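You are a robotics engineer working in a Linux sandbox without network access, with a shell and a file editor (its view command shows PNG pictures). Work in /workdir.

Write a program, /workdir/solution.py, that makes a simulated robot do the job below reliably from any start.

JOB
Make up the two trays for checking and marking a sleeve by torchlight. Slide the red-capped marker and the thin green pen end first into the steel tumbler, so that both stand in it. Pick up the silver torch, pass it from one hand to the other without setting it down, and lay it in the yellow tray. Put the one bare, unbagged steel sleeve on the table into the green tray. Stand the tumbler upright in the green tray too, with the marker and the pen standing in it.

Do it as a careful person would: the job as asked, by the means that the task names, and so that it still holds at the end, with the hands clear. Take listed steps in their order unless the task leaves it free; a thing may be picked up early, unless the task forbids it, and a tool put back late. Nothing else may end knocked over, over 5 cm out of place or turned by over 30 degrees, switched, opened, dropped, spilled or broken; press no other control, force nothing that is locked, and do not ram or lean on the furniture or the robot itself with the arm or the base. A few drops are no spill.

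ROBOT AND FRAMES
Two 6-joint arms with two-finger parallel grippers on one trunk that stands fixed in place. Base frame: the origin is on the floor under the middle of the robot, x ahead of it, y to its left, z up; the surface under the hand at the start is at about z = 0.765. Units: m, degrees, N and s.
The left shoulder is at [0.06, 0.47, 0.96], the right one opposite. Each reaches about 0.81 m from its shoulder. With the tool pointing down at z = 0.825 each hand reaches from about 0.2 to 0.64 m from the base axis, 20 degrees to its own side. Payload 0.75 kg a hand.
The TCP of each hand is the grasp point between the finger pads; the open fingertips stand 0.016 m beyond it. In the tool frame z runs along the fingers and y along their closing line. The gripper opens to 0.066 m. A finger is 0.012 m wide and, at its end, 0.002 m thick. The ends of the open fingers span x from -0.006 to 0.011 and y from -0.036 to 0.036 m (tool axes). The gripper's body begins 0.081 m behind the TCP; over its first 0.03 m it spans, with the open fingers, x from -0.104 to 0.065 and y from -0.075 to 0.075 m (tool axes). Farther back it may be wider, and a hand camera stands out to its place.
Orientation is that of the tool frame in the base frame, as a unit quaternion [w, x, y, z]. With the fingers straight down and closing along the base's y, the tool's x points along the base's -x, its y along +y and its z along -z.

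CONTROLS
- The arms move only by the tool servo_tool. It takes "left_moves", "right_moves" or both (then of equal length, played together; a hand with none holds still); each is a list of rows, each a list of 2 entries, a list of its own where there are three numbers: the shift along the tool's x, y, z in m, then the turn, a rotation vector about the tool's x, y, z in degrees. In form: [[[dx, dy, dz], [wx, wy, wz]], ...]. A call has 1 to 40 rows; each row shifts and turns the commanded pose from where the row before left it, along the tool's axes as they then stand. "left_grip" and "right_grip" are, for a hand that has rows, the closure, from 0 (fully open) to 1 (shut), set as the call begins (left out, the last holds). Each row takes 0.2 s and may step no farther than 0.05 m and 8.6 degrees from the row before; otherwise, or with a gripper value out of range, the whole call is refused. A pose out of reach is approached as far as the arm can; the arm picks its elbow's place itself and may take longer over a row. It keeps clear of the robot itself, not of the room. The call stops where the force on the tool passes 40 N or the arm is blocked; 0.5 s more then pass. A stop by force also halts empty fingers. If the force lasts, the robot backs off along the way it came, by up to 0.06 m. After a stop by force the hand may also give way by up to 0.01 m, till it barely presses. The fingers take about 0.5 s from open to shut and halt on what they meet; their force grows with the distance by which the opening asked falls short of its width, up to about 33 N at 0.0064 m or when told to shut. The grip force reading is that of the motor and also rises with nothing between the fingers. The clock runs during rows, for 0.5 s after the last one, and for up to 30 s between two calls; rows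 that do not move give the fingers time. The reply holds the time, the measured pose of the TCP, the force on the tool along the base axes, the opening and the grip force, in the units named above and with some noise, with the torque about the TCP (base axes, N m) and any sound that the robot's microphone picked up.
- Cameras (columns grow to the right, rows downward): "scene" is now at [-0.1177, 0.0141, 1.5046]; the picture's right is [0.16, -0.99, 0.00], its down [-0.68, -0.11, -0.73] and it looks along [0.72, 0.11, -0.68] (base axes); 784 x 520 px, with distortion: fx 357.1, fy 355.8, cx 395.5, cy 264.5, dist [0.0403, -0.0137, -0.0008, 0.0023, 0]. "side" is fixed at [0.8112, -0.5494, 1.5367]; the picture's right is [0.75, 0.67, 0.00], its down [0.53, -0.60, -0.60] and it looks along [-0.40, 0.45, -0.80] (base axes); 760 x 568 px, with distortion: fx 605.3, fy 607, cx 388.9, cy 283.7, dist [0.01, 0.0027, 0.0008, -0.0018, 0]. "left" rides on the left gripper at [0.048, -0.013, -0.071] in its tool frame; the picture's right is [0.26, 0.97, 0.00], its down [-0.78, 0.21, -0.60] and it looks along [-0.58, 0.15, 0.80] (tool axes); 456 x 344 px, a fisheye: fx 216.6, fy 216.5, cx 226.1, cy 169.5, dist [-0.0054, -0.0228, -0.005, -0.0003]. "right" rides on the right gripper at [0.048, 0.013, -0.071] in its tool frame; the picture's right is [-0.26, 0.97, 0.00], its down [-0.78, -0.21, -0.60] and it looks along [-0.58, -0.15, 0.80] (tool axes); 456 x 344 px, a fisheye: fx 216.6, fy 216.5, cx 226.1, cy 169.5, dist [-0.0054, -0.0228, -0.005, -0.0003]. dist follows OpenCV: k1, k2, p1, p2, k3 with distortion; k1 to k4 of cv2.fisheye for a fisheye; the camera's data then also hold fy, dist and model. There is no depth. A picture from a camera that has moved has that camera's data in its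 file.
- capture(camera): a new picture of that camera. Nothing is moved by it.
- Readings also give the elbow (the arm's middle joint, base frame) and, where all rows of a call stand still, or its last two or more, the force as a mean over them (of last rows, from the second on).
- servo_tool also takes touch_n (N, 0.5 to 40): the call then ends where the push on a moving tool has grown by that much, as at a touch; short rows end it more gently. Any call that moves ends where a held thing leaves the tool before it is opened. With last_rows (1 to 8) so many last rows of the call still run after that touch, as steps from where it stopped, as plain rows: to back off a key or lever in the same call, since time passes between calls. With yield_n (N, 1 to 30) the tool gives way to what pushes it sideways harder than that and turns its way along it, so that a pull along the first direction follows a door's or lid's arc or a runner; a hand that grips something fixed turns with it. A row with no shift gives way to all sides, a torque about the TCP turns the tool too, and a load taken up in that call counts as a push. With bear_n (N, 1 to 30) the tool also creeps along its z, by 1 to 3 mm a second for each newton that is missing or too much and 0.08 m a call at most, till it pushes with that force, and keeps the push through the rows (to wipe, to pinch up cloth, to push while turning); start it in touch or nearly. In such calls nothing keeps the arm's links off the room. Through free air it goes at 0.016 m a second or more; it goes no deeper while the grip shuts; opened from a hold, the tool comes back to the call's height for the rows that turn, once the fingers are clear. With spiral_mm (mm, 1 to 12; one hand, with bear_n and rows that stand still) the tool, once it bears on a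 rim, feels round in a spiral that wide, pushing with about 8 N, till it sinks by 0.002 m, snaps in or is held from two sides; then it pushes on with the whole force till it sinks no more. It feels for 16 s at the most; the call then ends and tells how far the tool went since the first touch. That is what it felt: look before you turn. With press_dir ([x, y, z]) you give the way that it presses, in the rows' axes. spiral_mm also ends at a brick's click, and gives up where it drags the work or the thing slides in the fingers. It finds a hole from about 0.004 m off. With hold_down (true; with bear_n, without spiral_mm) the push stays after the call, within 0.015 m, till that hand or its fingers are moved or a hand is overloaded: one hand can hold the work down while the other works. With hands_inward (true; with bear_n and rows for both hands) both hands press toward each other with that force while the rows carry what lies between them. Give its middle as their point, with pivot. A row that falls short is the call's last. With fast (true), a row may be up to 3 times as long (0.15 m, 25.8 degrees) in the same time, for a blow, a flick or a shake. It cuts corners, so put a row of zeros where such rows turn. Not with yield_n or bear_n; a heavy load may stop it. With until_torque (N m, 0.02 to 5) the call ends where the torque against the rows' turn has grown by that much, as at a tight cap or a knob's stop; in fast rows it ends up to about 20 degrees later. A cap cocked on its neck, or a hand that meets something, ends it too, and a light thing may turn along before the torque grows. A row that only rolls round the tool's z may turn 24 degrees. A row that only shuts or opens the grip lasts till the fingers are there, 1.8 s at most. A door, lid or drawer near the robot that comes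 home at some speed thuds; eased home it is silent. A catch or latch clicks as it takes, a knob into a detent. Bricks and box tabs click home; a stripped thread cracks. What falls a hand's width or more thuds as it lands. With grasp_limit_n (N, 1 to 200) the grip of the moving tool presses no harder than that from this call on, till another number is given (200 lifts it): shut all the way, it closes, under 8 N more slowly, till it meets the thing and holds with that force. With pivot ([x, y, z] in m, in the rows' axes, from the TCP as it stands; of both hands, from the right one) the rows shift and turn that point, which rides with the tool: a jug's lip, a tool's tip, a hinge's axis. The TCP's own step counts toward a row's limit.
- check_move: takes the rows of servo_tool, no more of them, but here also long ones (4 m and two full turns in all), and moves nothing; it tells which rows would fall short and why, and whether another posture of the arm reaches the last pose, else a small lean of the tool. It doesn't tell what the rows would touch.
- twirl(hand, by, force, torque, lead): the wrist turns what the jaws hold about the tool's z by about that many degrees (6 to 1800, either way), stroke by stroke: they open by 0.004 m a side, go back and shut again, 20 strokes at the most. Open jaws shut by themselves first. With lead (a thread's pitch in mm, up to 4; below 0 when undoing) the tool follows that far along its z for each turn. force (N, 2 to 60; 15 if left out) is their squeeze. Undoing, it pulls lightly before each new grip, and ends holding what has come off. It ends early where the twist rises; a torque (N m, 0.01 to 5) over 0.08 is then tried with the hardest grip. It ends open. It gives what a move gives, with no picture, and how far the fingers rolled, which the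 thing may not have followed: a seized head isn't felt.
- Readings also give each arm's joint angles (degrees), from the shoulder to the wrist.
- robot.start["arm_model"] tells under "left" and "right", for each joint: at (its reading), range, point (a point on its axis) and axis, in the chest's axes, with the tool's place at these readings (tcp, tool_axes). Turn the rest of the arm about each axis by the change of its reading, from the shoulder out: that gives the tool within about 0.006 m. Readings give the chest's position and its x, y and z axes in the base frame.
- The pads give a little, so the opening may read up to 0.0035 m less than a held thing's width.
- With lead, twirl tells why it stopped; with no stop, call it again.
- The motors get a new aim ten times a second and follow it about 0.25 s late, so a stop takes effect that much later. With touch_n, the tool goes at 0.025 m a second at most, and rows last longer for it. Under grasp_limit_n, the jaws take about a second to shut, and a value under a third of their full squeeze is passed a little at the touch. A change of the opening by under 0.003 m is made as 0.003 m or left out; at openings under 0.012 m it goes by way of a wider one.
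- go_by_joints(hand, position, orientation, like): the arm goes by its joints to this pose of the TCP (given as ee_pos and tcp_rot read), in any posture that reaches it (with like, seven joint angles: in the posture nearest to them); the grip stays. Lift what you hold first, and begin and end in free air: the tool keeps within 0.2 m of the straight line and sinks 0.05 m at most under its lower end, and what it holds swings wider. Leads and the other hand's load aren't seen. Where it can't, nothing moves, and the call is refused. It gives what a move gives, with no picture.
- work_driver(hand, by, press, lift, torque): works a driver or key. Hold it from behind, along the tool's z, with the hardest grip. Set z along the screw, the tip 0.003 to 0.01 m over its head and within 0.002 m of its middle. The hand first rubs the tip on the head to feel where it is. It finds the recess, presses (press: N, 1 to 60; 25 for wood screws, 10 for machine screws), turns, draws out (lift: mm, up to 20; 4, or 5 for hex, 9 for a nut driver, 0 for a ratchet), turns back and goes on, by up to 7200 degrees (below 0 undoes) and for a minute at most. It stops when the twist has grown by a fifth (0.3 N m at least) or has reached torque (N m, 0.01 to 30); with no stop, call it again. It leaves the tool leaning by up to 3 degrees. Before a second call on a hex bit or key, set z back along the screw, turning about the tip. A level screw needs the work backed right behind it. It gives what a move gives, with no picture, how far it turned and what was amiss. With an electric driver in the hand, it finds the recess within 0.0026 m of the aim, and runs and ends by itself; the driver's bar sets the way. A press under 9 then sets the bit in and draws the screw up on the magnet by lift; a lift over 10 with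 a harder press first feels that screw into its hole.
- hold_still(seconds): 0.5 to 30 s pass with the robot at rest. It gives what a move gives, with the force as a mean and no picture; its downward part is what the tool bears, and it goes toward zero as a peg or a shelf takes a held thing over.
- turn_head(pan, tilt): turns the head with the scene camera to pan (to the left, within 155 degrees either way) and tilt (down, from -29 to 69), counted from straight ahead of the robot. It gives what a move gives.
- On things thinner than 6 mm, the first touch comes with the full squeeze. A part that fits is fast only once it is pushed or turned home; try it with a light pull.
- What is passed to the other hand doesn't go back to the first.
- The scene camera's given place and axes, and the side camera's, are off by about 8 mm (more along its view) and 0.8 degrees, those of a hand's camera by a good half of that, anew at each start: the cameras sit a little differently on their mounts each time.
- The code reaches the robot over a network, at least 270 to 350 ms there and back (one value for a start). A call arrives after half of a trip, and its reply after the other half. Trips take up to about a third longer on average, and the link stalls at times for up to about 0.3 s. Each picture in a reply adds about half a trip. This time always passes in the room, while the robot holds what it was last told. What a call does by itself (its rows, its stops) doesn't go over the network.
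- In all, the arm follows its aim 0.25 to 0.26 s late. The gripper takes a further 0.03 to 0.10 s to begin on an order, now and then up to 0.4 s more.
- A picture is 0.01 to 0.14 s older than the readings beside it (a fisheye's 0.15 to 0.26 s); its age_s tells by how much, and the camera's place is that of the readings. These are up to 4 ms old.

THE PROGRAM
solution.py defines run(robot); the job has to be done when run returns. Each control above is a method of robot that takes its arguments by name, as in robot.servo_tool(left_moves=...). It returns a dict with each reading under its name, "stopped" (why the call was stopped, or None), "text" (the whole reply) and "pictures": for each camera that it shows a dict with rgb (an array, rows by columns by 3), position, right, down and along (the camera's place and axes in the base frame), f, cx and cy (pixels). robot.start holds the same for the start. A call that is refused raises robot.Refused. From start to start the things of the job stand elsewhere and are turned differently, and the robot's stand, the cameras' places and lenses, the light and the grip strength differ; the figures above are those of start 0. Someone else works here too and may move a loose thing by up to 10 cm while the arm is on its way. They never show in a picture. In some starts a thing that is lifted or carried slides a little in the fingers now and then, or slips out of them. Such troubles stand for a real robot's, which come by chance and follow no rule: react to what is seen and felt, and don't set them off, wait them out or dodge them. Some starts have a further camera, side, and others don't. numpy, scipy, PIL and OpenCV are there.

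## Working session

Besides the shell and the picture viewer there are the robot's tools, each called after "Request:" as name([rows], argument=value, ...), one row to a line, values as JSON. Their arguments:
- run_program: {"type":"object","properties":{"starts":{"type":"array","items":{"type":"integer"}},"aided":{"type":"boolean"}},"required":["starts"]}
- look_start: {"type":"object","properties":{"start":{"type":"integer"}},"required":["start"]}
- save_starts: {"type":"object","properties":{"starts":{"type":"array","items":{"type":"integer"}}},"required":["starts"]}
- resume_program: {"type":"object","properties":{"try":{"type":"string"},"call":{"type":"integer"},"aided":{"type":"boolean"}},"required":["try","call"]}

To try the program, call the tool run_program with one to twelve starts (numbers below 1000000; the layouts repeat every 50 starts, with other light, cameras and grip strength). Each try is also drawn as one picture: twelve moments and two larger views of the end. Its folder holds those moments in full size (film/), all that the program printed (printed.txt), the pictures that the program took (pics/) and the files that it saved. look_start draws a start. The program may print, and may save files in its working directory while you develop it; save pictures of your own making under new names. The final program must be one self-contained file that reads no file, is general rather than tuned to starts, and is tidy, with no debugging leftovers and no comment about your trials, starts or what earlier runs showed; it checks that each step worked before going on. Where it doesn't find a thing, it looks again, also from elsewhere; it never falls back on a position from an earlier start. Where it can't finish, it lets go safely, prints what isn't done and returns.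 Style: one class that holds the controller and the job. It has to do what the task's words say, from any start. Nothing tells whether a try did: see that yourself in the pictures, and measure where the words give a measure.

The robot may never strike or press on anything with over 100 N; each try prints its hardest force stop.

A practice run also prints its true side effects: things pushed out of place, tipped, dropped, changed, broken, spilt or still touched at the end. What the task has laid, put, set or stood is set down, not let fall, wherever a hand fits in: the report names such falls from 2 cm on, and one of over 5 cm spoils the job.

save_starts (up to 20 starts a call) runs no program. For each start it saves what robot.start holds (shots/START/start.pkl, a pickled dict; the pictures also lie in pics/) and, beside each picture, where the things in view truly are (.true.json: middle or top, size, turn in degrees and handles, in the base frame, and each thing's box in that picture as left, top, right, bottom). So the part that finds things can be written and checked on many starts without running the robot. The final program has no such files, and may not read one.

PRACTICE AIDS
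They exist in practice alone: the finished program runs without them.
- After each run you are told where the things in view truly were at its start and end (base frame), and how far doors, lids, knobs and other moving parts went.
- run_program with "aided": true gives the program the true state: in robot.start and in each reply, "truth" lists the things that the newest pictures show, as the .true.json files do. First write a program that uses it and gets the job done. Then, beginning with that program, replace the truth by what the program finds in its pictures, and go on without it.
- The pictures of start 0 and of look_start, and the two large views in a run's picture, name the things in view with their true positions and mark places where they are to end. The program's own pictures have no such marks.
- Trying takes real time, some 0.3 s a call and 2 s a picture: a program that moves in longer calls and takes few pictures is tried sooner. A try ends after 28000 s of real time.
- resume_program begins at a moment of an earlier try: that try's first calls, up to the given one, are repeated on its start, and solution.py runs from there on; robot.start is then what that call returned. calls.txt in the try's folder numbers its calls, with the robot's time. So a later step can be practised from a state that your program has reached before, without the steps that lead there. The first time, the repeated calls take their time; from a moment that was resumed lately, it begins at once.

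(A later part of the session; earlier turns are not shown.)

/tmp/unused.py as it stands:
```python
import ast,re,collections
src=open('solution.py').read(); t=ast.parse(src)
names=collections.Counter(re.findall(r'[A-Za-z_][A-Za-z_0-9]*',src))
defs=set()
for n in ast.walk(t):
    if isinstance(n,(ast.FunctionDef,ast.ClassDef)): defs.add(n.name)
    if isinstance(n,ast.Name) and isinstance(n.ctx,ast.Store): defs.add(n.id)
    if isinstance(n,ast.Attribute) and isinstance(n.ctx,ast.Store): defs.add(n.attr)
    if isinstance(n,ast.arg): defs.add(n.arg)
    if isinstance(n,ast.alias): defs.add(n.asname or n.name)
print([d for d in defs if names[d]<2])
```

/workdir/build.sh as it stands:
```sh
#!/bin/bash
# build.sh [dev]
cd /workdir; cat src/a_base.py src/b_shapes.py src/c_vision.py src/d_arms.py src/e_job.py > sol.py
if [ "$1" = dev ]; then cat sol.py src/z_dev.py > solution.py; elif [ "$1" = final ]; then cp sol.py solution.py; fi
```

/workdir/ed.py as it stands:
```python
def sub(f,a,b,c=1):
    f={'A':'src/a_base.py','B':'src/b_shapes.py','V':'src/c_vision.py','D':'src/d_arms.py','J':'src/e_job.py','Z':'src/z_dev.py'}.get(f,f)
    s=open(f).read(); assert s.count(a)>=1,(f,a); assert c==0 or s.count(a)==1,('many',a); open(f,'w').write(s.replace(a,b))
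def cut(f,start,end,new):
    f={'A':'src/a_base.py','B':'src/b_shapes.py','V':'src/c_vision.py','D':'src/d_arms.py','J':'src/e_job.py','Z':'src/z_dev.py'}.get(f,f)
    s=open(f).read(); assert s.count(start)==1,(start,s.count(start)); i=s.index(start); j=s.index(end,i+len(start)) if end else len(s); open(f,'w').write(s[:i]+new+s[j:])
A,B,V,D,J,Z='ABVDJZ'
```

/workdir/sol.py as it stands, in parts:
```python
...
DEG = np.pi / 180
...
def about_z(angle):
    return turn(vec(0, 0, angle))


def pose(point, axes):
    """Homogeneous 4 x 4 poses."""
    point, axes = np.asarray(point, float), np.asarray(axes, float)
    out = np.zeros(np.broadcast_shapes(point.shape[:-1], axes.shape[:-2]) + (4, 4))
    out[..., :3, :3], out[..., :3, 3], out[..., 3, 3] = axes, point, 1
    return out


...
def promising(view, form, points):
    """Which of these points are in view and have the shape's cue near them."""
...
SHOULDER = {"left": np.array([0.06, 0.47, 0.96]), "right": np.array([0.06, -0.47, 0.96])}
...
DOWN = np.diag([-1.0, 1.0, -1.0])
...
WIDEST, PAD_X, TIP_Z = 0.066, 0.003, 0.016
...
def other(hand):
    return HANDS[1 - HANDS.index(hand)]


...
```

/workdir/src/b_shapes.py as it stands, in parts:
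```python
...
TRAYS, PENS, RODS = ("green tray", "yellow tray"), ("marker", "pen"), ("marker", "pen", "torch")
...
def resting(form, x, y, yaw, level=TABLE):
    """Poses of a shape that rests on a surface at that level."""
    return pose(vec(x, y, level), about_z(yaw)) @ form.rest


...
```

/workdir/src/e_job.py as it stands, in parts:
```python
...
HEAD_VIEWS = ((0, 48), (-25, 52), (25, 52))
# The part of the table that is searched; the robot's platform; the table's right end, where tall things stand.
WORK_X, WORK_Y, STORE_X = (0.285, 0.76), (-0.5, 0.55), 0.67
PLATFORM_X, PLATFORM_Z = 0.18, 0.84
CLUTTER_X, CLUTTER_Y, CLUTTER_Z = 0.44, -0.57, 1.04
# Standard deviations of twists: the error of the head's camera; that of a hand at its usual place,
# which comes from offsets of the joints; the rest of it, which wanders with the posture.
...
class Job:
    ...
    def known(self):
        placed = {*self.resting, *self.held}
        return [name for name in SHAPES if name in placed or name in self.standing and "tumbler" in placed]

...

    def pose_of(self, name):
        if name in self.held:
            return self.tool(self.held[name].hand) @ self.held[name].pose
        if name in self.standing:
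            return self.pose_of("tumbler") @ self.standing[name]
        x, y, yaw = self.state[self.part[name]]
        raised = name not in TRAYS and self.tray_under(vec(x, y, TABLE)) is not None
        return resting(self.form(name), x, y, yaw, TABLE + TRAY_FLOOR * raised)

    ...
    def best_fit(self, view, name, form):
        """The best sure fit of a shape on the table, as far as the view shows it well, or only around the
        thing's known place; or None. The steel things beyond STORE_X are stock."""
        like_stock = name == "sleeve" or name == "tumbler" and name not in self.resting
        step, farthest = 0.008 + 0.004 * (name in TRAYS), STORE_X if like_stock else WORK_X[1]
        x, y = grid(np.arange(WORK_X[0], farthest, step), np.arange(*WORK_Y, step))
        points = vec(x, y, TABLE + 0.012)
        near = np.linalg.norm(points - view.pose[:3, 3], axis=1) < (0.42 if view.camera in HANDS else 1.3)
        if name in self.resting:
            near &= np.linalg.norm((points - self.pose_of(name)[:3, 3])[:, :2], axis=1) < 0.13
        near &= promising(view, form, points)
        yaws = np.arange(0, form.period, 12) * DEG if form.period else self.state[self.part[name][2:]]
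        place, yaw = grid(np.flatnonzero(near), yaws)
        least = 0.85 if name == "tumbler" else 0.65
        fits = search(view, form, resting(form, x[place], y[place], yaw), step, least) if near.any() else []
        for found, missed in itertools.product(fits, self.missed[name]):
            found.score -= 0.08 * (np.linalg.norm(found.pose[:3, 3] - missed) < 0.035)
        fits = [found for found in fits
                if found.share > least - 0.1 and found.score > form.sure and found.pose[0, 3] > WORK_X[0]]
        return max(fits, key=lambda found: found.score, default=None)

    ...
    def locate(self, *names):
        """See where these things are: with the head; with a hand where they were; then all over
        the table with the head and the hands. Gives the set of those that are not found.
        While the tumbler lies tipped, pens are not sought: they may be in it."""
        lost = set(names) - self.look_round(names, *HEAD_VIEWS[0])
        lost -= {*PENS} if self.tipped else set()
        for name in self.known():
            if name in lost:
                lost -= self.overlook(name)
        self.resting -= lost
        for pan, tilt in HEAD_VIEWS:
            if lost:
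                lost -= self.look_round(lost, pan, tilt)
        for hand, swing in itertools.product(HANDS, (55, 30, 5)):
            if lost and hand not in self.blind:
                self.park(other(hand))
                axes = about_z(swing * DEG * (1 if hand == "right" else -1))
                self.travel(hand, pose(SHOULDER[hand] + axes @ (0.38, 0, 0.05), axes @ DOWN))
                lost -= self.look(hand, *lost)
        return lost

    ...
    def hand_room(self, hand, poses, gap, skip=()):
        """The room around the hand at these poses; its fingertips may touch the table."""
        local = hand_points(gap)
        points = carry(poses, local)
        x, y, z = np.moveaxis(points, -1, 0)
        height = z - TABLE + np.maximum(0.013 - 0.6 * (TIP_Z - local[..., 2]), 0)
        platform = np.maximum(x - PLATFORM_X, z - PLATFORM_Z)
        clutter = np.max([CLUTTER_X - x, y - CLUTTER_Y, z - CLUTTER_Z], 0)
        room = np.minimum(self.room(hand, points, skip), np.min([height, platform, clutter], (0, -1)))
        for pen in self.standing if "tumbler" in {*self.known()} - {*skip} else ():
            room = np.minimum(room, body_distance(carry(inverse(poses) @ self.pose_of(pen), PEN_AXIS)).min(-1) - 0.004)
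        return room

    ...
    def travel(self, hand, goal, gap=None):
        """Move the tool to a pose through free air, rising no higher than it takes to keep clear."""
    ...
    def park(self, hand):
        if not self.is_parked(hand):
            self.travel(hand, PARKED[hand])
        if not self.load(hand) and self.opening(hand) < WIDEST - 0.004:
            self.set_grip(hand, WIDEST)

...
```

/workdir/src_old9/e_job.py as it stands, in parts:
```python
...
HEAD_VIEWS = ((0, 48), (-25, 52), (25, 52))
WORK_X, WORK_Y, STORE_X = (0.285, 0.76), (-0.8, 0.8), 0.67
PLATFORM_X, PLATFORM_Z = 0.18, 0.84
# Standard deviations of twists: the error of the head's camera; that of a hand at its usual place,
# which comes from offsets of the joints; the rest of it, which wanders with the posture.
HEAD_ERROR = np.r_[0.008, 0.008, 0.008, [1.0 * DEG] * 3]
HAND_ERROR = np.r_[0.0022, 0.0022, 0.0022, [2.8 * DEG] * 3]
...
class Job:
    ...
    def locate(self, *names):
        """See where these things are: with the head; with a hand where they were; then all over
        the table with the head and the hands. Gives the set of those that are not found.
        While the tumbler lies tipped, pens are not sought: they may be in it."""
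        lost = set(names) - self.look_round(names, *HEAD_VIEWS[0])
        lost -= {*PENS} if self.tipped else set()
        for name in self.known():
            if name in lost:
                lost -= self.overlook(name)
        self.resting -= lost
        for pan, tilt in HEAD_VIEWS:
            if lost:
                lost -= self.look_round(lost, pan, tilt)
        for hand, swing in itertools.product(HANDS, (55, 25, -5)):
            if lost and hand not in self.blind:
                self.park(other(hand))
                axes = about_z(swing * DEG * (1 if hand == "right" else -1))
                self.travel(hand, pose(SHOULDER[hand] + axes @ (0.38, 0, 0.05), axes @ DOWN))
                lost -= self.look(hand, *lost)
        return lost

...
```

```bash
cd /workdir && python3 - <<'E'
from ed import *
sub(J,'''# The part of the table that is searched; the robot's platform; the table's right end, where tall things stand.
WORK_X, WORK_Y, STORE_X = (0.285, 0.76), (-0.5, 0.55), 0.67
PLATFORM_X, PLATFORM_Z = 0.18, 0.84
CLUTTER_X, CLUTTER_Y, CLUTTER_Z = 0.44, -0.57, 1.04
''','''WORK_X, WORK_Y, STORE_X = (0.285, 0.76), (-0.8, 0.8), 0.67
PLATFORM_X, PLATFORM_Z = 0.18, 0.84
# Things are sought this far to the sides of the trays. Farther out stand other things, which the hands keep off.
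SEARCH_SIDE, CLUTTER_SIDE, CLUTTER_X, CLUTTER_Z = 0.30, 0.38, 0.44, 1.04
''')
sub(J,'''    def pose_of(self, name):''','''    def beside_trays(self, y):
        """How far to the side of both trays these places are; zero as long as a tray is not found."""
        right, left = sorted(self.state[self.part[tray][1]] for tray in TRAYS)
        return np.maximum(right - y, y - left) * self.resting.issuperset(TRAYS)

    def pose_of(self, name):''')
sub(J,'''        near &= promising(view, form, points)
''','''        near &= promising(view, form, points) & (self.beside_trays(y) < SEARCH_SIDE)
''')
sub(J,'np.max([CLUTTER_X - x, y - CLUTTER_Y, z - CLUTTER_Z], 0)','np.max([CLUTTER_X - x, CLUTTER_SIDE - self.beside_trays(y), z - CLUTTER_Z], 0)')
sub(J,'''(55, 30, 5)):
            if lost and hand not in self.blind:
                self.park(other(hand))
                axes = about_z(swing * DEG * (1 if hand == "right" else -1))
                self.travel(hand, pose(SHOULDER[hand] + axes @ (0.38, 0, 0.05), axes @ DOWN))
''','''(55, 25, -5)):
            axes = about_z(swing * DEG * (1 if hand == "right" else -1))
            above = pose(SHOULDER[hand] + axes @ (0.38, 0, 0.05), axes @ DOWN)
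            if lost and hand not in self.blind and self.hand_room(hand, above, WIDEST, self.known()) > 0.01:
                self.park(other(hand))
                self.travel(hand, above)
''')
E
awk 'length>120' src/[a-e]*.py; ./build.sh; grep -n "^TRAYS\|^PENS\|TRAYS," src/b_shapes.py | head -3; diff src_old9/e_job.py src/e_job.py; timeout 500 python3 mock.py "[0,31,32,33,39]" 2>&1 | tail -8 | cut -c1-220
```

```text
6:TRAYS, PENS, RODS = ("green tray", "yellow tray"), ("marker", "pen"), ("marker", "pen", "torch")
11a12,13
> # Things are sought this far to the sides of the trays. Farther out stand other things, which the hands keep off.
> SEARCH_SIDE, CLUTTER_SIDE, CLUTTER_X, CLUTTER_Z = 0.30, 0.38, 0.44, 1.04
96a99,103
>     def beside_trays(self, y):
>         """How far to the side of both trays these places are; zero as long as a tray is not found."""
>         right, left = sorted(self.state[self.part[tray][1]] for tray in TRAYS)
>         return np.maximum(right - y, y - left) * self.resting.issuperset(TRAYS)
> 
260c267
<         near &= promising(view, form, points)
---
>         near &= promising(view, form, points) & (self.beside_trays(y) < SEARCH_SIDE)
324c331
<         Gives whether the pen shows there."""
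---
>         Where the marker may hide a pen that was put in, only what speaks for it counts. Gives whether it shows."""
333c340,341
<         score = (votes * shown * sample(view.free, places)).sum(1)
---
>         counts = np.where((votes > 0) & (name in self.standing), sample(view.clear, places), sample(view.free, places))
>         score = (votes * shown * counts).sum(1)
467c475,477
<             if lost and hand not in self.blind:
---
>             axes = about_z(swing * DEG * (1 if hand == "right" else -1))
>             above = pose(SHOULDER[hand] + axes @ (0.38, 0, 0.05), axes @ DOWN)
>             if lost and hand not in self.blind and self.hand_room(hand, above, WIDEST, self.known()) > 0.01:
469,470c479
<                 axes = about_z(swing * DEG * (1 if hand == "right" else -1))
<                 self.travel(hand, pose(SHOULDER[hand] + axes @ (0.38, 0, 0.05), axes @ DOWN))
---
>                 self.travel(hand, above)
495,497c504,508
<         height = points[..., 2] - TABLE + np.maximum(0.013 - 0.6 * (TIP_Z - local[..., 2]), 0)
<         platform = np.maximum(points[..., 0] - PLATFORM_X, points[..., 2] - PLATFORM_Z)
<         room = np.minimum(self.room(hand, points, skip), np.minimum(height, platform).min(-1))
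---
>         x, y, z = np.moveaxis(points, -1, 0)
>         height = z - TABLE + np.maximum(0.013 - 0.6 * (TIP_Z - local[..., 2]), 0)
>         platform = np.maximum(x - PLATFORM_X, z - PLATFORM_Z)
>         clutter = np.max([CLUTTER_X - x, CLUTTER_SIDE - self.beside_trays(y), z - CLUTTER_Z], 0)
>         room = np.minimum(self.room(hand, points, skip), np.min([height, platform, clutter], (0, -1)))
810a822,829
>     def close_in(self, plan):
>         """Slide the open fingers round a thing; at a pen, a little deeper unless they have met the table.
>         Gives how far short they have stayed."""
>         short = self.press(plan.hand, plan.end, plan.end[:3, 2], 0, 0.01)
>         if plan.name in PENS and short < 0.004:
>             short = self.press(plan.hand, plan.end, plan.end[:3, 2], 0.003, 0.01)
>         return short
> 
819,820c838
<         if not alike(self.tool(hand), backed(plan.end, 0.035), 0.011, 10 * DEG) \
<                 or self.press(hand, plan.end, plan.end[:3, 2], 0.003 * (name in PENS), 0.01) > 0.008:
---
>         if not alike(self.tool(hand), backed(plan.end, 0.035), 0.011, 10 * DEG) or self.close_in(plan) > 0.008:
0 Rmar 3 | Rpen 4 | Ltor 0 | Rtor 4 h19 | Lsle 4 h59 | Rtum>M 9 | Ltum 0 h56 |  q 6 1 pen
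31 Rmar 4 | Rpen 1 | Ltor 1 | Rtor 2 h59 | Rsle 4 h59 | Rtum 5 h59 |  q -5 2 
32 Rmar 3 | Rpen 4 | Ltor 0 | Rtor 5 h63 | Lsle 5 h59 | Rtum>M 9 | Ltum 2 h55 |  q 10 1 marker
33 Rmar>M 4 | Lmar 2 | Lpen 3 | Ltor 0 | Rtor 6 h60 | Lsle 0 h59 | Ltum 6 h59 |  q 8 1 torch
39 Lmar 4 | Lpen 2 | Ltor 2 | Rtor 6 h46 | Lsle 0 h59 | Ltum 5 h55 |  q 7 1 torch 8 torch r grasp<grasp 3/4
```

```bash
cd /workdir && ls && cat build.sh && diff <(cat src_old9/e_job.py) src/e_job.py; wc -l src/*.py
```

```text
big.py
build.sh
chk.py
e1.py
e1.txt
e2.py
e2.txt
ed.py
eh.py
et.py
et2.py
et3.py
et4.py
et5.py
ev0.py
ev1.py
ev2.py
ex.py
exp1.py
exp2.py
exp_tail.py
final_v1.py
fit0.py
geo.py
gh.py
hl.py
hm.py
hm2.py
hs2.py
hs4.py
hs_s.pkl
hs_t.pkl
ht.py
ht2.py
ht3.py
ht4.py
ht_a.pkl
ht_b.pkl
lg.sh
m1.txt
m2.txt
mock.py
mont.py
mt.py
mv.py
orc.py
p.py
p1.py
p2.py
p3.py
p4.py
p5.py
p6.py
p7.py
p8.py
p9.py
pi.py
pics
pz.py
pz2.py
rp.py
runs
s5a.pkl
s5b.pkl
sag.py
sc.py
seat.py
sh.sh
shots
sl.py
sm.py
sol.py
solution.py
sp.py
src
src_old1
src_old2
src_old3
src_old4
src_old5
src_old6
src_old7
src_old8
src_old9
st.py
st2.py
st3.py
st5.py
st6.py
st7.py
stand.pkl
start0
t.py
t1.py
t2.py
t3.py
tab.py
tab2.py
tc.py
tg.py
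tw.py
up.py
v
wf.py
x1.py
x2.py
x3.py
#!/bin/bash
# build.sh [dev]
cd /workdir; cat src/a_base.py src/b_shapes.py src/c_vision.py src/d_arms.py src/e_job.py > sol.py
if [ "$1" = dev ]; then cat sol.py src/z_dev.py > solution.py; elif [ "$1" = final ]; then cp sol.py solution.py; fi
11a12,13
> # Things are sought this far to the sides of the trays. Farther out stand other things, which the hands keep off.
> SEARCH_SIDE, CLUTTER_SIDE, CLUTTER_X, CLUTTER_Z = 0.30, 0.38, 0.44, 1.04
96a99,103
>     def beside_trays(self, y):
>         """How far to the side of both trays these places are; zero as long as a tray is not found."""
>         right, left = sorted(self.state[self.part[tray][1]] for tray in TRAYS)
>         return np.maximum(right - y, y - left) * self.resting.issuperset(TRAYS)
> 
260c267
<         near &= promising(view, form, points)
---
>         near &= promising(view, form, points) & (self.beside_trays(y) < SEARCH_SIDE)
324c331
<         Gives whether the pen shows there."""
---
>         Where the marker may hide a pen that was put in, only what speaks for it counts. Gives whether it shows."""
333c340,341
<         score = (votes * shown * sample(view.free, places)).sum(1)
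---
>         counts = np.where((votes > 0) & (name in self.standing), sample(view.clear, places), sample(view.free, places))
>         score = (votes * shown * counts).sum(1)
467c475,477
<             if lost and hand not in self.blind:
---
>             axes = about_z(swing * DEG * (1 if hand == "right" else -1))
>             above = pose(SHOULDER[hand] + axes @ (0.38, 0, 0.05), axes @ DOWN)
>             if lost and hand not in self.blind and self.hand_room(hand, above, WIDEST, self.known()) > 0.01:
469,470c479
<                 axes = about_z(swing * DEG * (1 if hand == "right" else -1))
<                 self.travel(hand, pose(SHOULDER[hand] + axes @ (0.38, 0, 0.05), axes @ DOWN))
---
>                 self.travel(hand, above)
495,497c504,508
<         height = points[..., 2] - TABLE + np.maximum(0.013 - 0.6 * (TIP_Z - local[..., 2]), 0)
<         platform = np.maximum(points[..., 0] - PLATFORM_X, points[..., 2] - PLATFORM_Z)
<         room = np.minimum(self.room(hand, points, skip), np.minimum(height, platform).min(-1))
---
>         x, y, z = np.moveaxis(points, -1, 0)
>         height = z - TABLE + np.maximum(0.013 - 0.6 * (TIP_Z - local[..., 2]), 0)
>         platform = np.maximum(x - PLATFORM_X, z - PLATFORM_Z)
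>         clutter = np.max([CLUTTER_X - x, CLUTTER_SIDE - self.beside_trays(y), z - CLUTTER_Z], 0)
>         room = np.minimum(self.room(hand, points, skip), np.min([height, platform, clutter], (0, -1)))
810a822,829
>     def close_in(self, plan):
>         """Slide the open fingers round a thing; at a pen, a little deeper unless they have met the table.
>         Gives how far short they have stayed."""
>         short = self.press(plan.hand, plan.end, plan.end[:3, 2], 0, 0.01)
>         if plan.name in PENS and short < 0.004:
>             short = self.press(plan.hand, plan.end, plan.end[:3, 2], 0.003, 0.01)
>         return short
> 
819,820c838
<         if not alike(self.tool(hand), backed(plan.end, 0.035), 0.011, 10 * DEG) \
<                 or self.press(hand, plan.end, plan.end[:3, 2], 0.003 * (name in PENS), 0.01) > 0.008:
---
>         if not alike(self.tool(hand), backed(plan.end, 0.035), 0.011, 10 * DEG) or self.close_in(plan) > 0.008:
    94 src/a_base.py
   204 src/b_shapes.py
   226 src/c_vision.py
   217 src/d_arms.py
  1082 src/e_job.py
    93 src/z_dev.py
  1916 total
```

```bash
cd /workdir && cat src/z_dev.py; cat lg.sh; cat chk.py; ./build.sh dev; awk 'length>120' src/[a-e]*.py; python3 /tmp/unused.py
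```

```text
# ================= development tail
import pickle, time, traceback
STAGE = "all"
NAMES={'marker pen':'marker','pen':'pen','torch':'torch','bare steel sleeve':'sleeve','steel tumbler':'tumbler','green bore-ok tray':'green tray','yellow sample tray':'yellow tray'}
_fit=fit; FITS=[]
def fit(view,form,at,spread,least=.5):
    f=_fit(view,form,at,spread,least); FITS.append((form,at,f)); return f
def r1(v,k=1): return np.round(np.asarray(v,float),k).tolist()
class Spy:
    def __init__(s,robot): s._r=robot; s.n=0; s.truth={}; s.start=robot.start; s.Refused=robot.Refused
    def __getattr__(s,k):
        f=getattr(s._r,k)
        def g(**kw):
            s.n+=1; r=f(**kw)
            if k=='capture': s.truth={NAMES[t['name']]:t for t in r.get('truth') or [] if t['name'] in NAMES and 'centre' in t}
            return r
        return g
class Dev(Job):
    def __init__(s,robot):
        s.out=open('log.txt','w'); s.rec=[]; s.t0=time.time(); super().__init__(Spy(robot))
    def log(s,*a): print(f'[{s.robot.n}]',*a,*([round(time.time()-s.t0),round(time.process_time()),s.reading['time_s']] if a[0]=='=====' else []),file=s.out,flush=True)
    def rep(s,tag,hand,goal):
        t=s.tool(hand); s.log(tag,hand,r1(goal[:3,3],3),'err',r1((t-goal)[:3,3]*1000),r1(turn_of(t[:3,:3]@goal[:3,:3].T)/DEG),'q',r1(s.posture(hand)/DEG,0),'F',s.reading[hand+'_contact_force'],'w',s.opening(hand),s.reading[hand+'_grasp_force'])
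    def slide(s,hand,goal,*a,**k):
        try: return super().slide(hand,goal,*a,**k)
        finally: s.rep('slide',hand,goal)
    def travel(s,hand,goal,*a,**k):
        try: super().travel(hand,goal,*a,**k)
        finally: s.rep('travel',hand,goal)
    def press(s,hand,goal,*a):
        r=super().press(hand,goal,*a); s.rep('pressed',hand,goal); return r
    def set_grip(s,hand,gap):
        super().set_grip(hand,gap); s.log('grip',hand,round(gap,3),'->',s.opening(hand),s.reading[hand+'_grasp_force'],'F',s.reading[hand+'_contact_force'])
    def plan_pick(s,hand,name,goal):
        p=super().plan_pick(hand,name,goal); s.log('plan_pick',hand,name,goal,p and (round(float(p.cost),2),'gap',float(p.gap),'z',r1(p.end[:3,2],2),'x',r1(p.end[:3,0],2))); return p
    def attempt(s,step,*a):
        def g(*a):
            try: return step(*a)
            except Setback as e: s.log('RECOVER',e); raise
        return super().attempt(g,*a)
    def sight_standing(s,v,n):
        e=s.evidence[n].copy(); r=super().sight_standing(v,n); s.st[n]=round(float((s.evidence[n]-np.maximum(e-e.max(),-2.5)).max()),2) if (s.evidence[n]!=e).any() else 'low'; return r
    def last_look(s,name,goal):
        if s.held[name].hand in s.blind: return super().last_look(name,goal)
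        del FITS[:]; r=None; hand=s.held[name].hand; h0=s.held[name].pose
        try:
            r=super().last_look(name,goal); return r
        finally:
            h=s.held[name].pose; s.log('GONE?',goal,not r,round(float(s.share(s.v,goal)),2),[(round(float(f.score),2),round(float(f.strain),1)) for _,_,f in FITS],'seat moved',r1((h-h0)[:3,3]*1000),r1(turn_of(h[:3,:3]@h0[:3,:3].T)/DEG))
            cv2.imwrite(f'o{s.robot.n:03d}_{hand}.jpg',cv2.resize(s.v.lens['rgb'][...,::-1],None,fx=2,fy=2,interpolation=cv2.INTER_CUBIC))
    def has_swung(s,name):
        r=super().has_swung(name); v=s.v; at=s.pose_of(name); s.log('SWUNG?',name,r,r1(at[:3,2],2),r1(at[:3,3],3),s.robot.truth.get(name))
        im=cv2.resize(v.lens['rgb'][...,::-1],None,fx=2,fy=2,interpolation=cv2.INTER_CUBIC)
        for u in pixels(v.lens,carry(inverse(v.pose)@at,marks(v,s.form(name),at)[0])): cv2.circle(im,tuple((((u+.5)*2-.5)*8).round().astype(int).tolist()),8,(255,0,255),-1,cv2.LINE_AA,3)
        cv2.imwrite(f'o{s.robot.n:03d}_scene.jpg',im); return r
    def take_view(s,camera):
        s.v=super().take_view(camera); return s.v
    def look(s,camera,*wanted):
        if camera in s.blind:
            del FITS[:]; r=super().look(camera,*wanted)
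            for n in s.held:
                c=carry(s.pose_of(n),np.array([[0,0,SHAPES[n].walls[[0,-1],0].mean()]]))[0]; T=s.robot.truth
                s.log('BLIND',n,[(round(float(f.score),2),round(float(f.share),2),round(float(f.strain),1)) for _,_,f in FITS],n in T and r1((c-T[n]['centre'])*1000))
            return r
        before=pickle.dumps({k:getattr(s,k) for k in('reading','state','cov','resting','held','standing','mount','last_posture','torch_taker','evidence','blocked','missed','tipped','checked','relayed','regrasped','fallen') if k!='reading' or 'pictures' not in s.reading or not s.reading['pictures']})
        del FITS[:]; s.st={}; seen=super().look(camera,*wanted); v=s.v; T=s.robot.truth
        s.rec.append(dict(n=s.robot.n,camera=camera,wanted=wanted,before=before,pic={k:x for k,x in v.lens.items() if k!='rgb'},truth=T,seen=seen,tool={h:s.tool(h) for h in HANDS},at={n:s.pose_of(n) for n in s.known()},pose=v.pose))
        e=s.state[s.part[camera]] if camera=='scene' else np.r_[(s.tool(camera)-s.read_pose(camera))[:3,3],turn_of(s.tool(camera)[:3,:3]@s.read_pose(camera)[:3,:3].T)]; s.log('LOOK',camera,wanted[:2],'d',r1(e[:3]*1000),'e',r1(e[3:]/DEG))
        im=cv2.resize(v.lens['rgb'][...,::-1],None,fx=2,fy=2,interpolation=cv2.INTER_CUBIC); m=cv2.resize(v.clear,None,fx=2,fy=2,interpolation=cv2.INTER_NEAREST)==0; im[m,0]=im[m,0]//2+50
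        for n in SHAPES:
            F=[f for form,at,f in FITS if form is SHAPES[n] or form is SHAPES[n].sought or n=='tumbler' and (form is TIPPED_TUMBLER or form is TIPPED_TUMBLER.sought)]
            if not F and n not in s.standing: continue
            txt=''
            if n in s.known():
                at=s.pose_of(n); c=carry(at,np.array([[0,0,SHAPES[n].walls[[0,-1],0].mean()]]))[0]
                if n in T: txt=f"est-true {r1((c-T[n]['centre'])*1000)} tilt {T[n].get('tilt')}"
                if n in s.held: h=s.held[n].pose; txt+=f' held {r1(h[:3,3]*1000)} axis {r1(h[:3,2],3)}'
                P=marks(v,s.form(n),at)[0]; txt+=' TIPPED'*s.is_tipped(n)
                for u in pixels(v.lens,carry(inverse(v.pose)@at,P)): cv2.circle(im,tuple((((u+.5)*2-.5)*8).round().astype(int).tolist()),8,(255,0,255) if n in seen else (0,255,255),-1,cv2.LINE_AA,3)
            s.log('    ',n,'ok' if n in seen else 'MISS',[(round(float(f.score),2),round(float(f.share),2),round(float(f.strain),1)) for f in (F if len(F)<3 else F[:1]+sorted(F[1:-1],key=lambda f:-f.score)[:2]+F[-1:])],s.st.get(n,''),txt)
        cv2.imwrite(f'o{s.robot.n:03d}_{camera}.jpg',im)
        return seen
    def advance(s,name):
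        if name!=getattr(s,'now',0): s.log('=====',name); s.now=name
        return super().advance(name)
def run(robot):
    j=Dev(robot)
    try: j.run()
    except SystemExit: pass
    except Exception: j.log(traceback.format_exc()); print(traceback.format_exc()[-700:])
    pickle.dump(j.rec,open('rec.pkl','wb')); j.log('time',j.reading['time_s'],time.time()-j.t0)
#!/bin/bash
# lg.sh run from to : compact log
awk -v a=${2:-0} -v b=${3:-9999} '{n=substr($1,2)+0} n>=a && n<=b' runs/$1*/log.txt | sed -e 's/np.float64//g; s/; the commanded pose.*//; s/<run_path>.//; s/, /,/g; s/  */ /g' | cut -c1-${4:-200}
import glob,json,cv2,numpy as np,sys
from mont import mont
ends,hand=[],[]
for s in [*range(90,100),140,141]:
    d=f'runs/042_start{s}/pics/'
    fs=sorted(f for f in glob.glob(d+'*.png') if '/000_' not in f)
    cams=[f.split('_')[-1][:-4] for f in fs]
    last=[f for f,c in zip(fs,cams) if c=='scene'][-1]
    im=cv2.imread(last)[205:305,225:545]
    im=cv2.resize(im,None,fx=1.9,fy=1.9,interpolation=cv2.INTER_CUBIC)
    cv2.putText(im,str(s),(4,22),0,0.8,(0,0,255),2); ends.append(im)
    k=[i for i in range(1,len(fs)) if {cams[i-1],cams[i]}=={'left','right'}]
    print(s,[(fs[i-1][-14:],fs[i][-14:]) for i in k], ''.join(c[0] for c in cams))
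    i=k[0]
    for j in (i,i+1):
        im=cv2.imread(fs[j]); im=cv2.resize(im,None,fx=0.6,fy=0.6,interpolation=cv2.INTER_AREA)
        z=json.load(open(fs[j][:-3]+'json'))['position'][2]
        cv2.putText(im,f'{s} {fs[j].split("/")[-1]}',(4,16),0,0.55,(0,255,255),2); hand.append(im)
mont(ends,"v/a.png",3); mont(hand,'v/b.png',6)
['STAGE', '__getattr__']
```

Request:
run_program(starts=[191,241,281,283,289,198,199,266], aided=true)

```text
start 191: the program ran to its end; ended at 465 s after 182 calls; force stops 0; side effects: none; picture: runs/044_start191/film.png
truly, at the start (base frame, m): marker pen middle [0.446, -0.205, 0.774], turned -170.0 degrees; tumbler top [0.527, 0.014, 0.769], turned 124.0 degrees; pen middle [0.388, -0.097, 0.77], turned -107.0 degrees; torch middle [0.422, 0.169, 0.787], turned -107.0 degrees; yellow sample tray top [0.594, -0.197, 0.767], turned -92.0 degrees; bare steel sleeve middle [0.468, -0.098, 0.782], turned 7.0 degrees; green bore-ok tray top [0.591, 0.224, 0.767], turned 86.0 degrees; steel tumbler middle [0.527, 0.014, 0.814], turned 124.0 degrees; yellow sample tray middle [0.594, -0.197, 0.782], turned -92.0 degrees; green bore-ok tray middle [0.591, 0.224, 0.782], turned 86.0 degrees; bagged steel sleeve middle [0.763, -0.189, 0.783], turned -172.0 degrees; bagged steel sleeve middle [0.79, -0.115, 0.783], turned -70.0 degrees; bagged steel sleeve middle [0.763, -0.265, 0.783], turned 112.0 degrees
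truly, at the end (base frame, m): marker pen middle [0.614, 0.248, 0.841], turned -48.0 degrees; tumbler top [0.602, 0.263, 0.773], turned 164.0 degrees; pen middle [0.598, 0.246, 0.837], turned -63.0 degrees; torch middle [0.609, -0.207, 0.787], turned 90.0 degrees; yellow sample tray top [0.59, -0.205, 0.767], turned -92.0 degrees; bare steel sleeve middle [0.593, 0.179, 0.786], turned 38.0 degrees; green bore-ok tray top [0.591, 0.224, 0.767], turned 86.0 degrees; steel tumbler middle [0.602, 0.263, 0.818], turned 164.0 degrees; lid middle [0.55, -0.72, 1.013], turned 90.0 degrees; green water bottle middle [0.55, -0.72, 0.891], turned 90.0 degrees
Done: both trays are made up.

start 241: the program ran to its end; ended at 481 s after 182 calls; force stops 0; side effects: none; picture: runs/044_start241/film.png
truly, at the start (base frame, m): marker pen middle [0.446, -0.205, 0.774], turned -170.0 degrees; tumbler top [0.527, 0.014, 0.769], turned 124.0 degrees; pen middle [0.388, -0.097, 0.77], turned -107.0 degrees; torch middle [0.422, 0.169, 0.787], turned -107.0 degrees; yellow sample tray top [0.594, -0.197, 0.767], turned -92.0 degrees; bare steel sleeve middle [0.468, -0.098, 0.782], turned 7.0 degrees; green bore-ok tray top [0.591, 0.224, 0.767], turned 86.0 degrees; steel tumbler middle [0.527, 0.014, 0.814], turned 124.0 degrees; green bore-ok tray middle [0.591, 0.224, 0.782], turned 86.0 degrees; yellow sample tray middle [0.594, -0.197, 0.782], turned -92.0 degrees
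truly, at the end (base frame, m): marker pen middle [0.603, 0.245, 0.841], turned -75.0 degrees; tumbler top [0.598, 0.263, 0.773], turned 152.0 degrees; pen middle [0.584, 0.249, 0.84], turned -112.0 degrees; torch middle [0.608, -0.206, 0.787], turned 90.0 degrees; yellow sample tray top [0.591, -0.206, 0.767], turned -92.0 degrees; bare steel sleeve middle [0.596, 0.185, 0.786], turned 53.0 degrees; green bore-ok tray top [0.591, 0.224, 0.767], turned 86.0 degrees; steel tumbler middle [0.598, 0.263, 0.818], turned 152.0 degrees; lid middle [0.55, -0.72, 1.013], turned 90.0 degrees; green water bottle middle [0.55, -0.72, 0.891], turned 90.0 degrees
Done: both trays are made up.

start 281: the program ran to its end; ended at 404 s after 152 calls; force stops 0; side effects: none; picture: runs/044_start281/film.png
truly, at the start (base frame, m): marker pen middle [0.473, -0.487, 0.774], turned -92.0 degrees; tumbler top [0.632, -0.31, 0.769], turned -18.0 degrees; pen middle [0.362, -0.526, 0.77], turned 108.0 degrees; torch middle [0.348, -0.084, 0.787], turned 107.0 degrees; yellow sample tray top [0.57, -0.5, 0.767], turned 90.0 degrees; bare steel sleeve middle [0.346, -0.304, 0.782], turned 69.0 degrees; green bore-ok tray top [0.526, -0.058, 0.767], turned 88.0 degrees; steel tumbler middle [0.632, -0.31, 0.814], turned -18.0 degrees; green bore-ok tray middle [0.526, -0.058, 0.782], turned 88.0 degrees; yellow sample tray middle [0.57, -0.5, 0.782], turned 90.0 degrees
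truly, at the end (base frame, m): marker pen middle [0.518, -0.018, 0.838], turned 162.0 degrees; tumbler top [0.529, -0.014, 0.773], turned -46.0 degrees; pen middle [0.522, -0.001, 0.837], turned -13.0 degrees; torch middle [0.568, -0.49, 0.785], turned -88.0 degrees; yellow sample tray top [0.571, -0.495, 0.767], turned 90.0 degrees; bare steel sleeve middle [0.524, -0.098, 0.786], turned -93.0 degrees; green bore-ok tray top [0.526, -0.058, 0.767], turned 88.0 degrees; steel tumbler middle [0.529, -0.014, 0.818], turned -46.0 degrees; yellow sample tray middle [0.571, -0.495, 0.782], turned 90.0 degrees
Done: both trays are made up.

start 283: the program ran to its end; ended at 462 s after 178 calls; force stops 0; side effects: none; picture: runs/044_start283/film.png
truly, at the start (base frame, m): marker pen middle [0.435, -0.093, 0.774], turned 47.0 degrees; tumbler top [0.646, 0.248, 0.769], turned 13.0 degrees; pen middle [0.355, 0.047, 0.77], turned 157.0 degrees; torch middle [0.41, 0.344, 0.787], turned 135.0 degrees; yellow sample tray top [0.57, 0.0, 0.767], turned 90.0 degrees; bare steel sleeve middle [0.355, 0.173, 0.782], turned -107.0 degrees; green bore-ok tray top [0.56, 0.42, 0.767], turned 90.0 degrees; steel tumbler middle [0.646, 0.248, 0.814], turned 13.0 degrees; yellow sample tray middle [0.57, 0.0, 0.782], turned 90.0 degrees; green bore-ok tray middle [0.56, 0.42, 0.782], turned 90.0 degrees; bagged steel sleeve middle [0.713, 0.011, 0.783], turned -172.0 degrees; bagged steel sleeve middle [0.713, -0.065, 0.783], turned 112.0 degrees; bagged steel sleeve middle [0.715, 0.46, 0.785], turned 130.0 degrees; bagged steel sleeve middle [0.703, -0.145, 0.783], turned 34.0 degrees; milky bag middle [0.716, 0.478, 0.767]; milky bag middle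 [0.719, 0.468, 0.766]
truly, at the end (base frame, m): marker pen middle [0.578, 0.464, 0.839], turned -28.0 degrees; tumbler top [0.564, 0.462, 0.773], turned 40.0 degrees; pen middle [0.575, 0.448, 0.84], turned -24.0 degrees; torch middle [0.587, -0.007, 0.787], turned 93.0 degrees; yellow sample tray top [0.565, -0.006, 0.767], turned 89.0 degrees; bare steel sleeve middle [0.563, 0.377, 0.786], turned -58.0 degrees; green bore-ok tray top [0.56, 0.42, 0.767], turned 90.0 degrees; steel tumbler middle [0.564, 0.462, 0.818], turned 40.0 degrees; lid middle [0.5, -0.52, 1.013], turned 90.0 degrees; green water bottle middle [0.5, -0.52, 0.891], turned 90.0 degrees; green bore-ok tray middle [0.56, 0.42, 0.782], turned 90.0 degrees
Done: both trays are made up.

start 289: the program ran to its end; ended at 396 s after 153 calls; force stops 0; side effects: none; picture: runs/044_start289/film.png
truly, at the start (base frame, m): marker pen middle [0.45, -0.047, 0.774], turned -96.0 degrees; tumbler top [0.626, 0.213, 0.769], turned -57.0 degrees; pen middle [0.313, 0.162, 0.77], turned -85.0 degrees; torch middle [0.463, 0.43, 0.787], turned -90.0 degrees; yellow sample tray top [0.57, 0.0, 0.767], turned 90.0 degrees; bare steel sleeve middle [0.438, 0.213, 0.782], turned 36.0 degrees; green bore-ok tray top [0.56, 0.42, 0.767], turned 90.0 degrees; steel tumbler middle [0.626, 0.213, 0.814], turned -57.0 degrees; lid middle [0.5, -0.52, 1.013], turned 90.0 degrees; green water bottle middle [0.5, -0.52, 0.891], turned 90.0 degrees; black bore gauge peg middle [0.58, -0.755, 0.794], turned 90.0 degrees; green bore-ok tray middle [0.56, 0.42, 0.782], turned 90.0 degrees; bagged steel sleeve middle [0.715, 0.46, 0.785], turned 130.0 degrees
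truly, at the end (base frame, m): marker pen middle [0.571, 0.359, 0.841], turned 93.0 degrees; tumbler top [0.564, 0.38, 0.773], turned -2.0 degrees; pen middle [0.557, 0.394, 0.837], turned 146.0 degrees; torch middle [0.598, -0.005, 0.786], turned 86.0 degrees; yellow sample tray top [0.568, -0.004, 0.767], turned 89.0 degrees; bare steel sleeve middle [0.562, 0.464, 0.786], turned 85.0 degrees; green bore-ok tray top [0.56, 0.42, 0.767], turned 90.0 degrees; steel tumbler middle [0.564, 0.38, 0.818], turned -2.0 degrees; lid middle [0.5, -0.52, 1.013], turned 90.0 degrees; green water bottle middle [0.5, -0.52, 0.891], turned 90.0 degrees; green bore-ok tray middle [0.56, 0.42, 0.782], turned 90.0 degrees
Done: both trays are made up.

start 198: the program ran to its end; ended at 461 s after 170 calls; force stops 0; side effects: none; picture: runs/044_start198/film.png
truly, at the start (base frame, m): marker pen middle [0.457, -0.205, 0.774], turned 97.0 degrees; tumbler top [0.535, 0.026, 0.769], turned -144.0 degrees; pen middle [0.378, -0.121, 0.77], turned -75.0 degrees; torch middle [0.445, 0.18, 0.787], turned 179.0 degrees; yellow sample tray top [0.562, -0.162, 0.767], turned 91.0 degrees; bare steel sleeve middle [0.418, 0.084, 0.782], turned 79.0 degrees; green bore-ok tray top [0.56, 0.289, 0.767], turned -9.0 degrees; steel tumbler middle [0.535, 0.026, 0.814], turned -144.0 degrees; green bore-ok tray middle [0.56, 0.289, 0.782], turned -9.0 degrees; yellow sample tray middle [0.562, -0.162, 0.782], turned 91.0 degrees
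truly, at the end (base frame, m): marker pen middle [0.51, 0.292, 0.839], turned 176.0 degrees; tumbler top [0.522, 0.294, 0.773], turned -101.0 degrees; pen middle [0.513, 0.306, 0.837], turned -2.0 degrees; torch middle [0.569, -0.169, 0.787], turned 95.0 degrees; yellow sample tray top [0.562, -0.169, 0.767], turned 91.0 degrees; bare steel sleeve middle [0.606, 0.28, 0.786], turned 77.0 degrees; green bore-ok tray top [0.56, 0.289, 0.767], turned -9.0 degrees; steel tumbler middle [0.522, 0.294, 0.818], turned -101.0 degrees; lid middle [0.55, -0.67, 1.013], turned 90.0 degrees; green water bottle middle [0.55, -0.67, 0.891], turned 90.0 degrees; green bore-ok tray middle [0.56, 0.289, 0.782], turned -9.0 degrees
Setback: the left hand closed to 0.000 m on the pen.
Done: both trays are made up.

start 199: the program ran to its end; ended at 493 s after 197 calls; force stops 0; side effects: none; picture: runs/044_start199/film.png
truly, at the start (base frame, m): marker pen middle [0.428, -0.225, 0.774], turned 72.0 degrees; tumbler top [0.557, 0.063, 0.769], turned 0.0 degrees; pen middle [0.334, -0.144, 0.77], turned 93.0 degrees; torch middle [0.378, 0.119, 0.787], turned 174.0 degrees; yellow sample tray top [0.561, -0.225, 0.767], turned -83.0 degrees; bare steel sleeve middle [0.46, 0.002, 0.782], turned 104.0 degrees; green bore-ok tray top [0.554, 0.239, 0.767], turned -94.0 degrees; steel tumbler middle [0.557, 0.063, 0.814], turned 0.0 degrees; green bore-ok tray middle [0.554, 0.239, 0.782], turned -94.0 degrees; yellow sample tray middle [0.561, -0.225, 0.782], turned -83.0 degrees; bagged steel sleeve middle [0.715, 0.26, 0.785], turned 130.0 degrees; milky bag middle [0.716, 0.278, 0.767]; milky bag middle [0.719, 0.268, 0.766]
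truly, at the end (base frame, m): marker pen middle [0.547, 0.265, 0.841], turned -164.0 degrees; tumbler top [0.558, 0.282, 0.773], turned -13.0 degrees; pen middle [0.563, 0.269, 0.837], turned 66.0 degrees; torch middle [0.577, -0.23, 0.785], turned 98.0 degrees; yellow sample tray top [0.561, -0.228, 0.767], turned -83.0 degrees; bare steel sleeve middle [0.553, 0.197, 0.786], turned 54.0 degrees; green bore-ok tray top [0.554, 0.239, 0.767], turned -94.0 degrees; steel tumbler middle [0.558, 0.282, 0.818], turned -13.0 degrees; green water bottle middle [0.5, -0.72, 0.891], turned 90.0 degrees
Setback: the left hand closed to 0.000 m on the pen.
Done: both trays are made up.

start 266: the program ran to its end; ended at 407 s after 152 calls; force stops 0; side effects: none; picture: runs/044_start266/film.png
truly, at the start (base frame, m): marker pen middle [0.402, -0.109, 0.774], turned -175.0 degrees; tumbler top [0.594, 0.021, 0.769], turned -117.0 degrees; pen middle [0.379, -0.212, 0.77], turned 97.0 degrees; torch middle [0.357, 0.137, 0.787], turned -144.0 degrees; yellow sample tray top [0.559, -0.229, 0.767], turned -88.0 degrees; bare steel sleeve middle [0.413, -0.025, 0.782], turned -46.0 degrees; green bore-ok tray top [0.56, 0.22, 0.767], turned 90.0 degrees; steel tumbler middle [0.594, 0.021, 0.814], turned -117.0 degrees; yellow sample tray middle [0.559, -0.229, 0.782], turned -88.0 degrees; green bore-ok tray middle [0.56, 0.22, 0.782], turned 90.0 degrees
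truly, at the end (base frame, m): marker pen middle [0.56, 0.277, 0.837], turned 93.0 degrees; tumbler top [0.564, 0.266, 0.773], turned -31.0 degrees; pen middle [0.579, 0.269, 0.836], turned 149.0 degrees; torch middle [0.563, -0.238, 0.785], turned 95.0 degrees; yellow sample tray top [0.554, -0.233, 0.767], turned -89.0 degrees; bare steel sleeve middle [0.563, 0.177, 0.786], turned 25.0 degrees; green bore-ok tray top [0.56, 0.22, 0.767], turned 90.0 degrees; steel tumbler middle [0.564, 0.266, 0.818], turned -31.0 degrees; lid middle [0.5, -0.72, 1.013], turned 90.0 degrees; green water bottle middle [0.5, -0.72, 0.891], turned 90.0 degrees
Done: both trays are made up.
```

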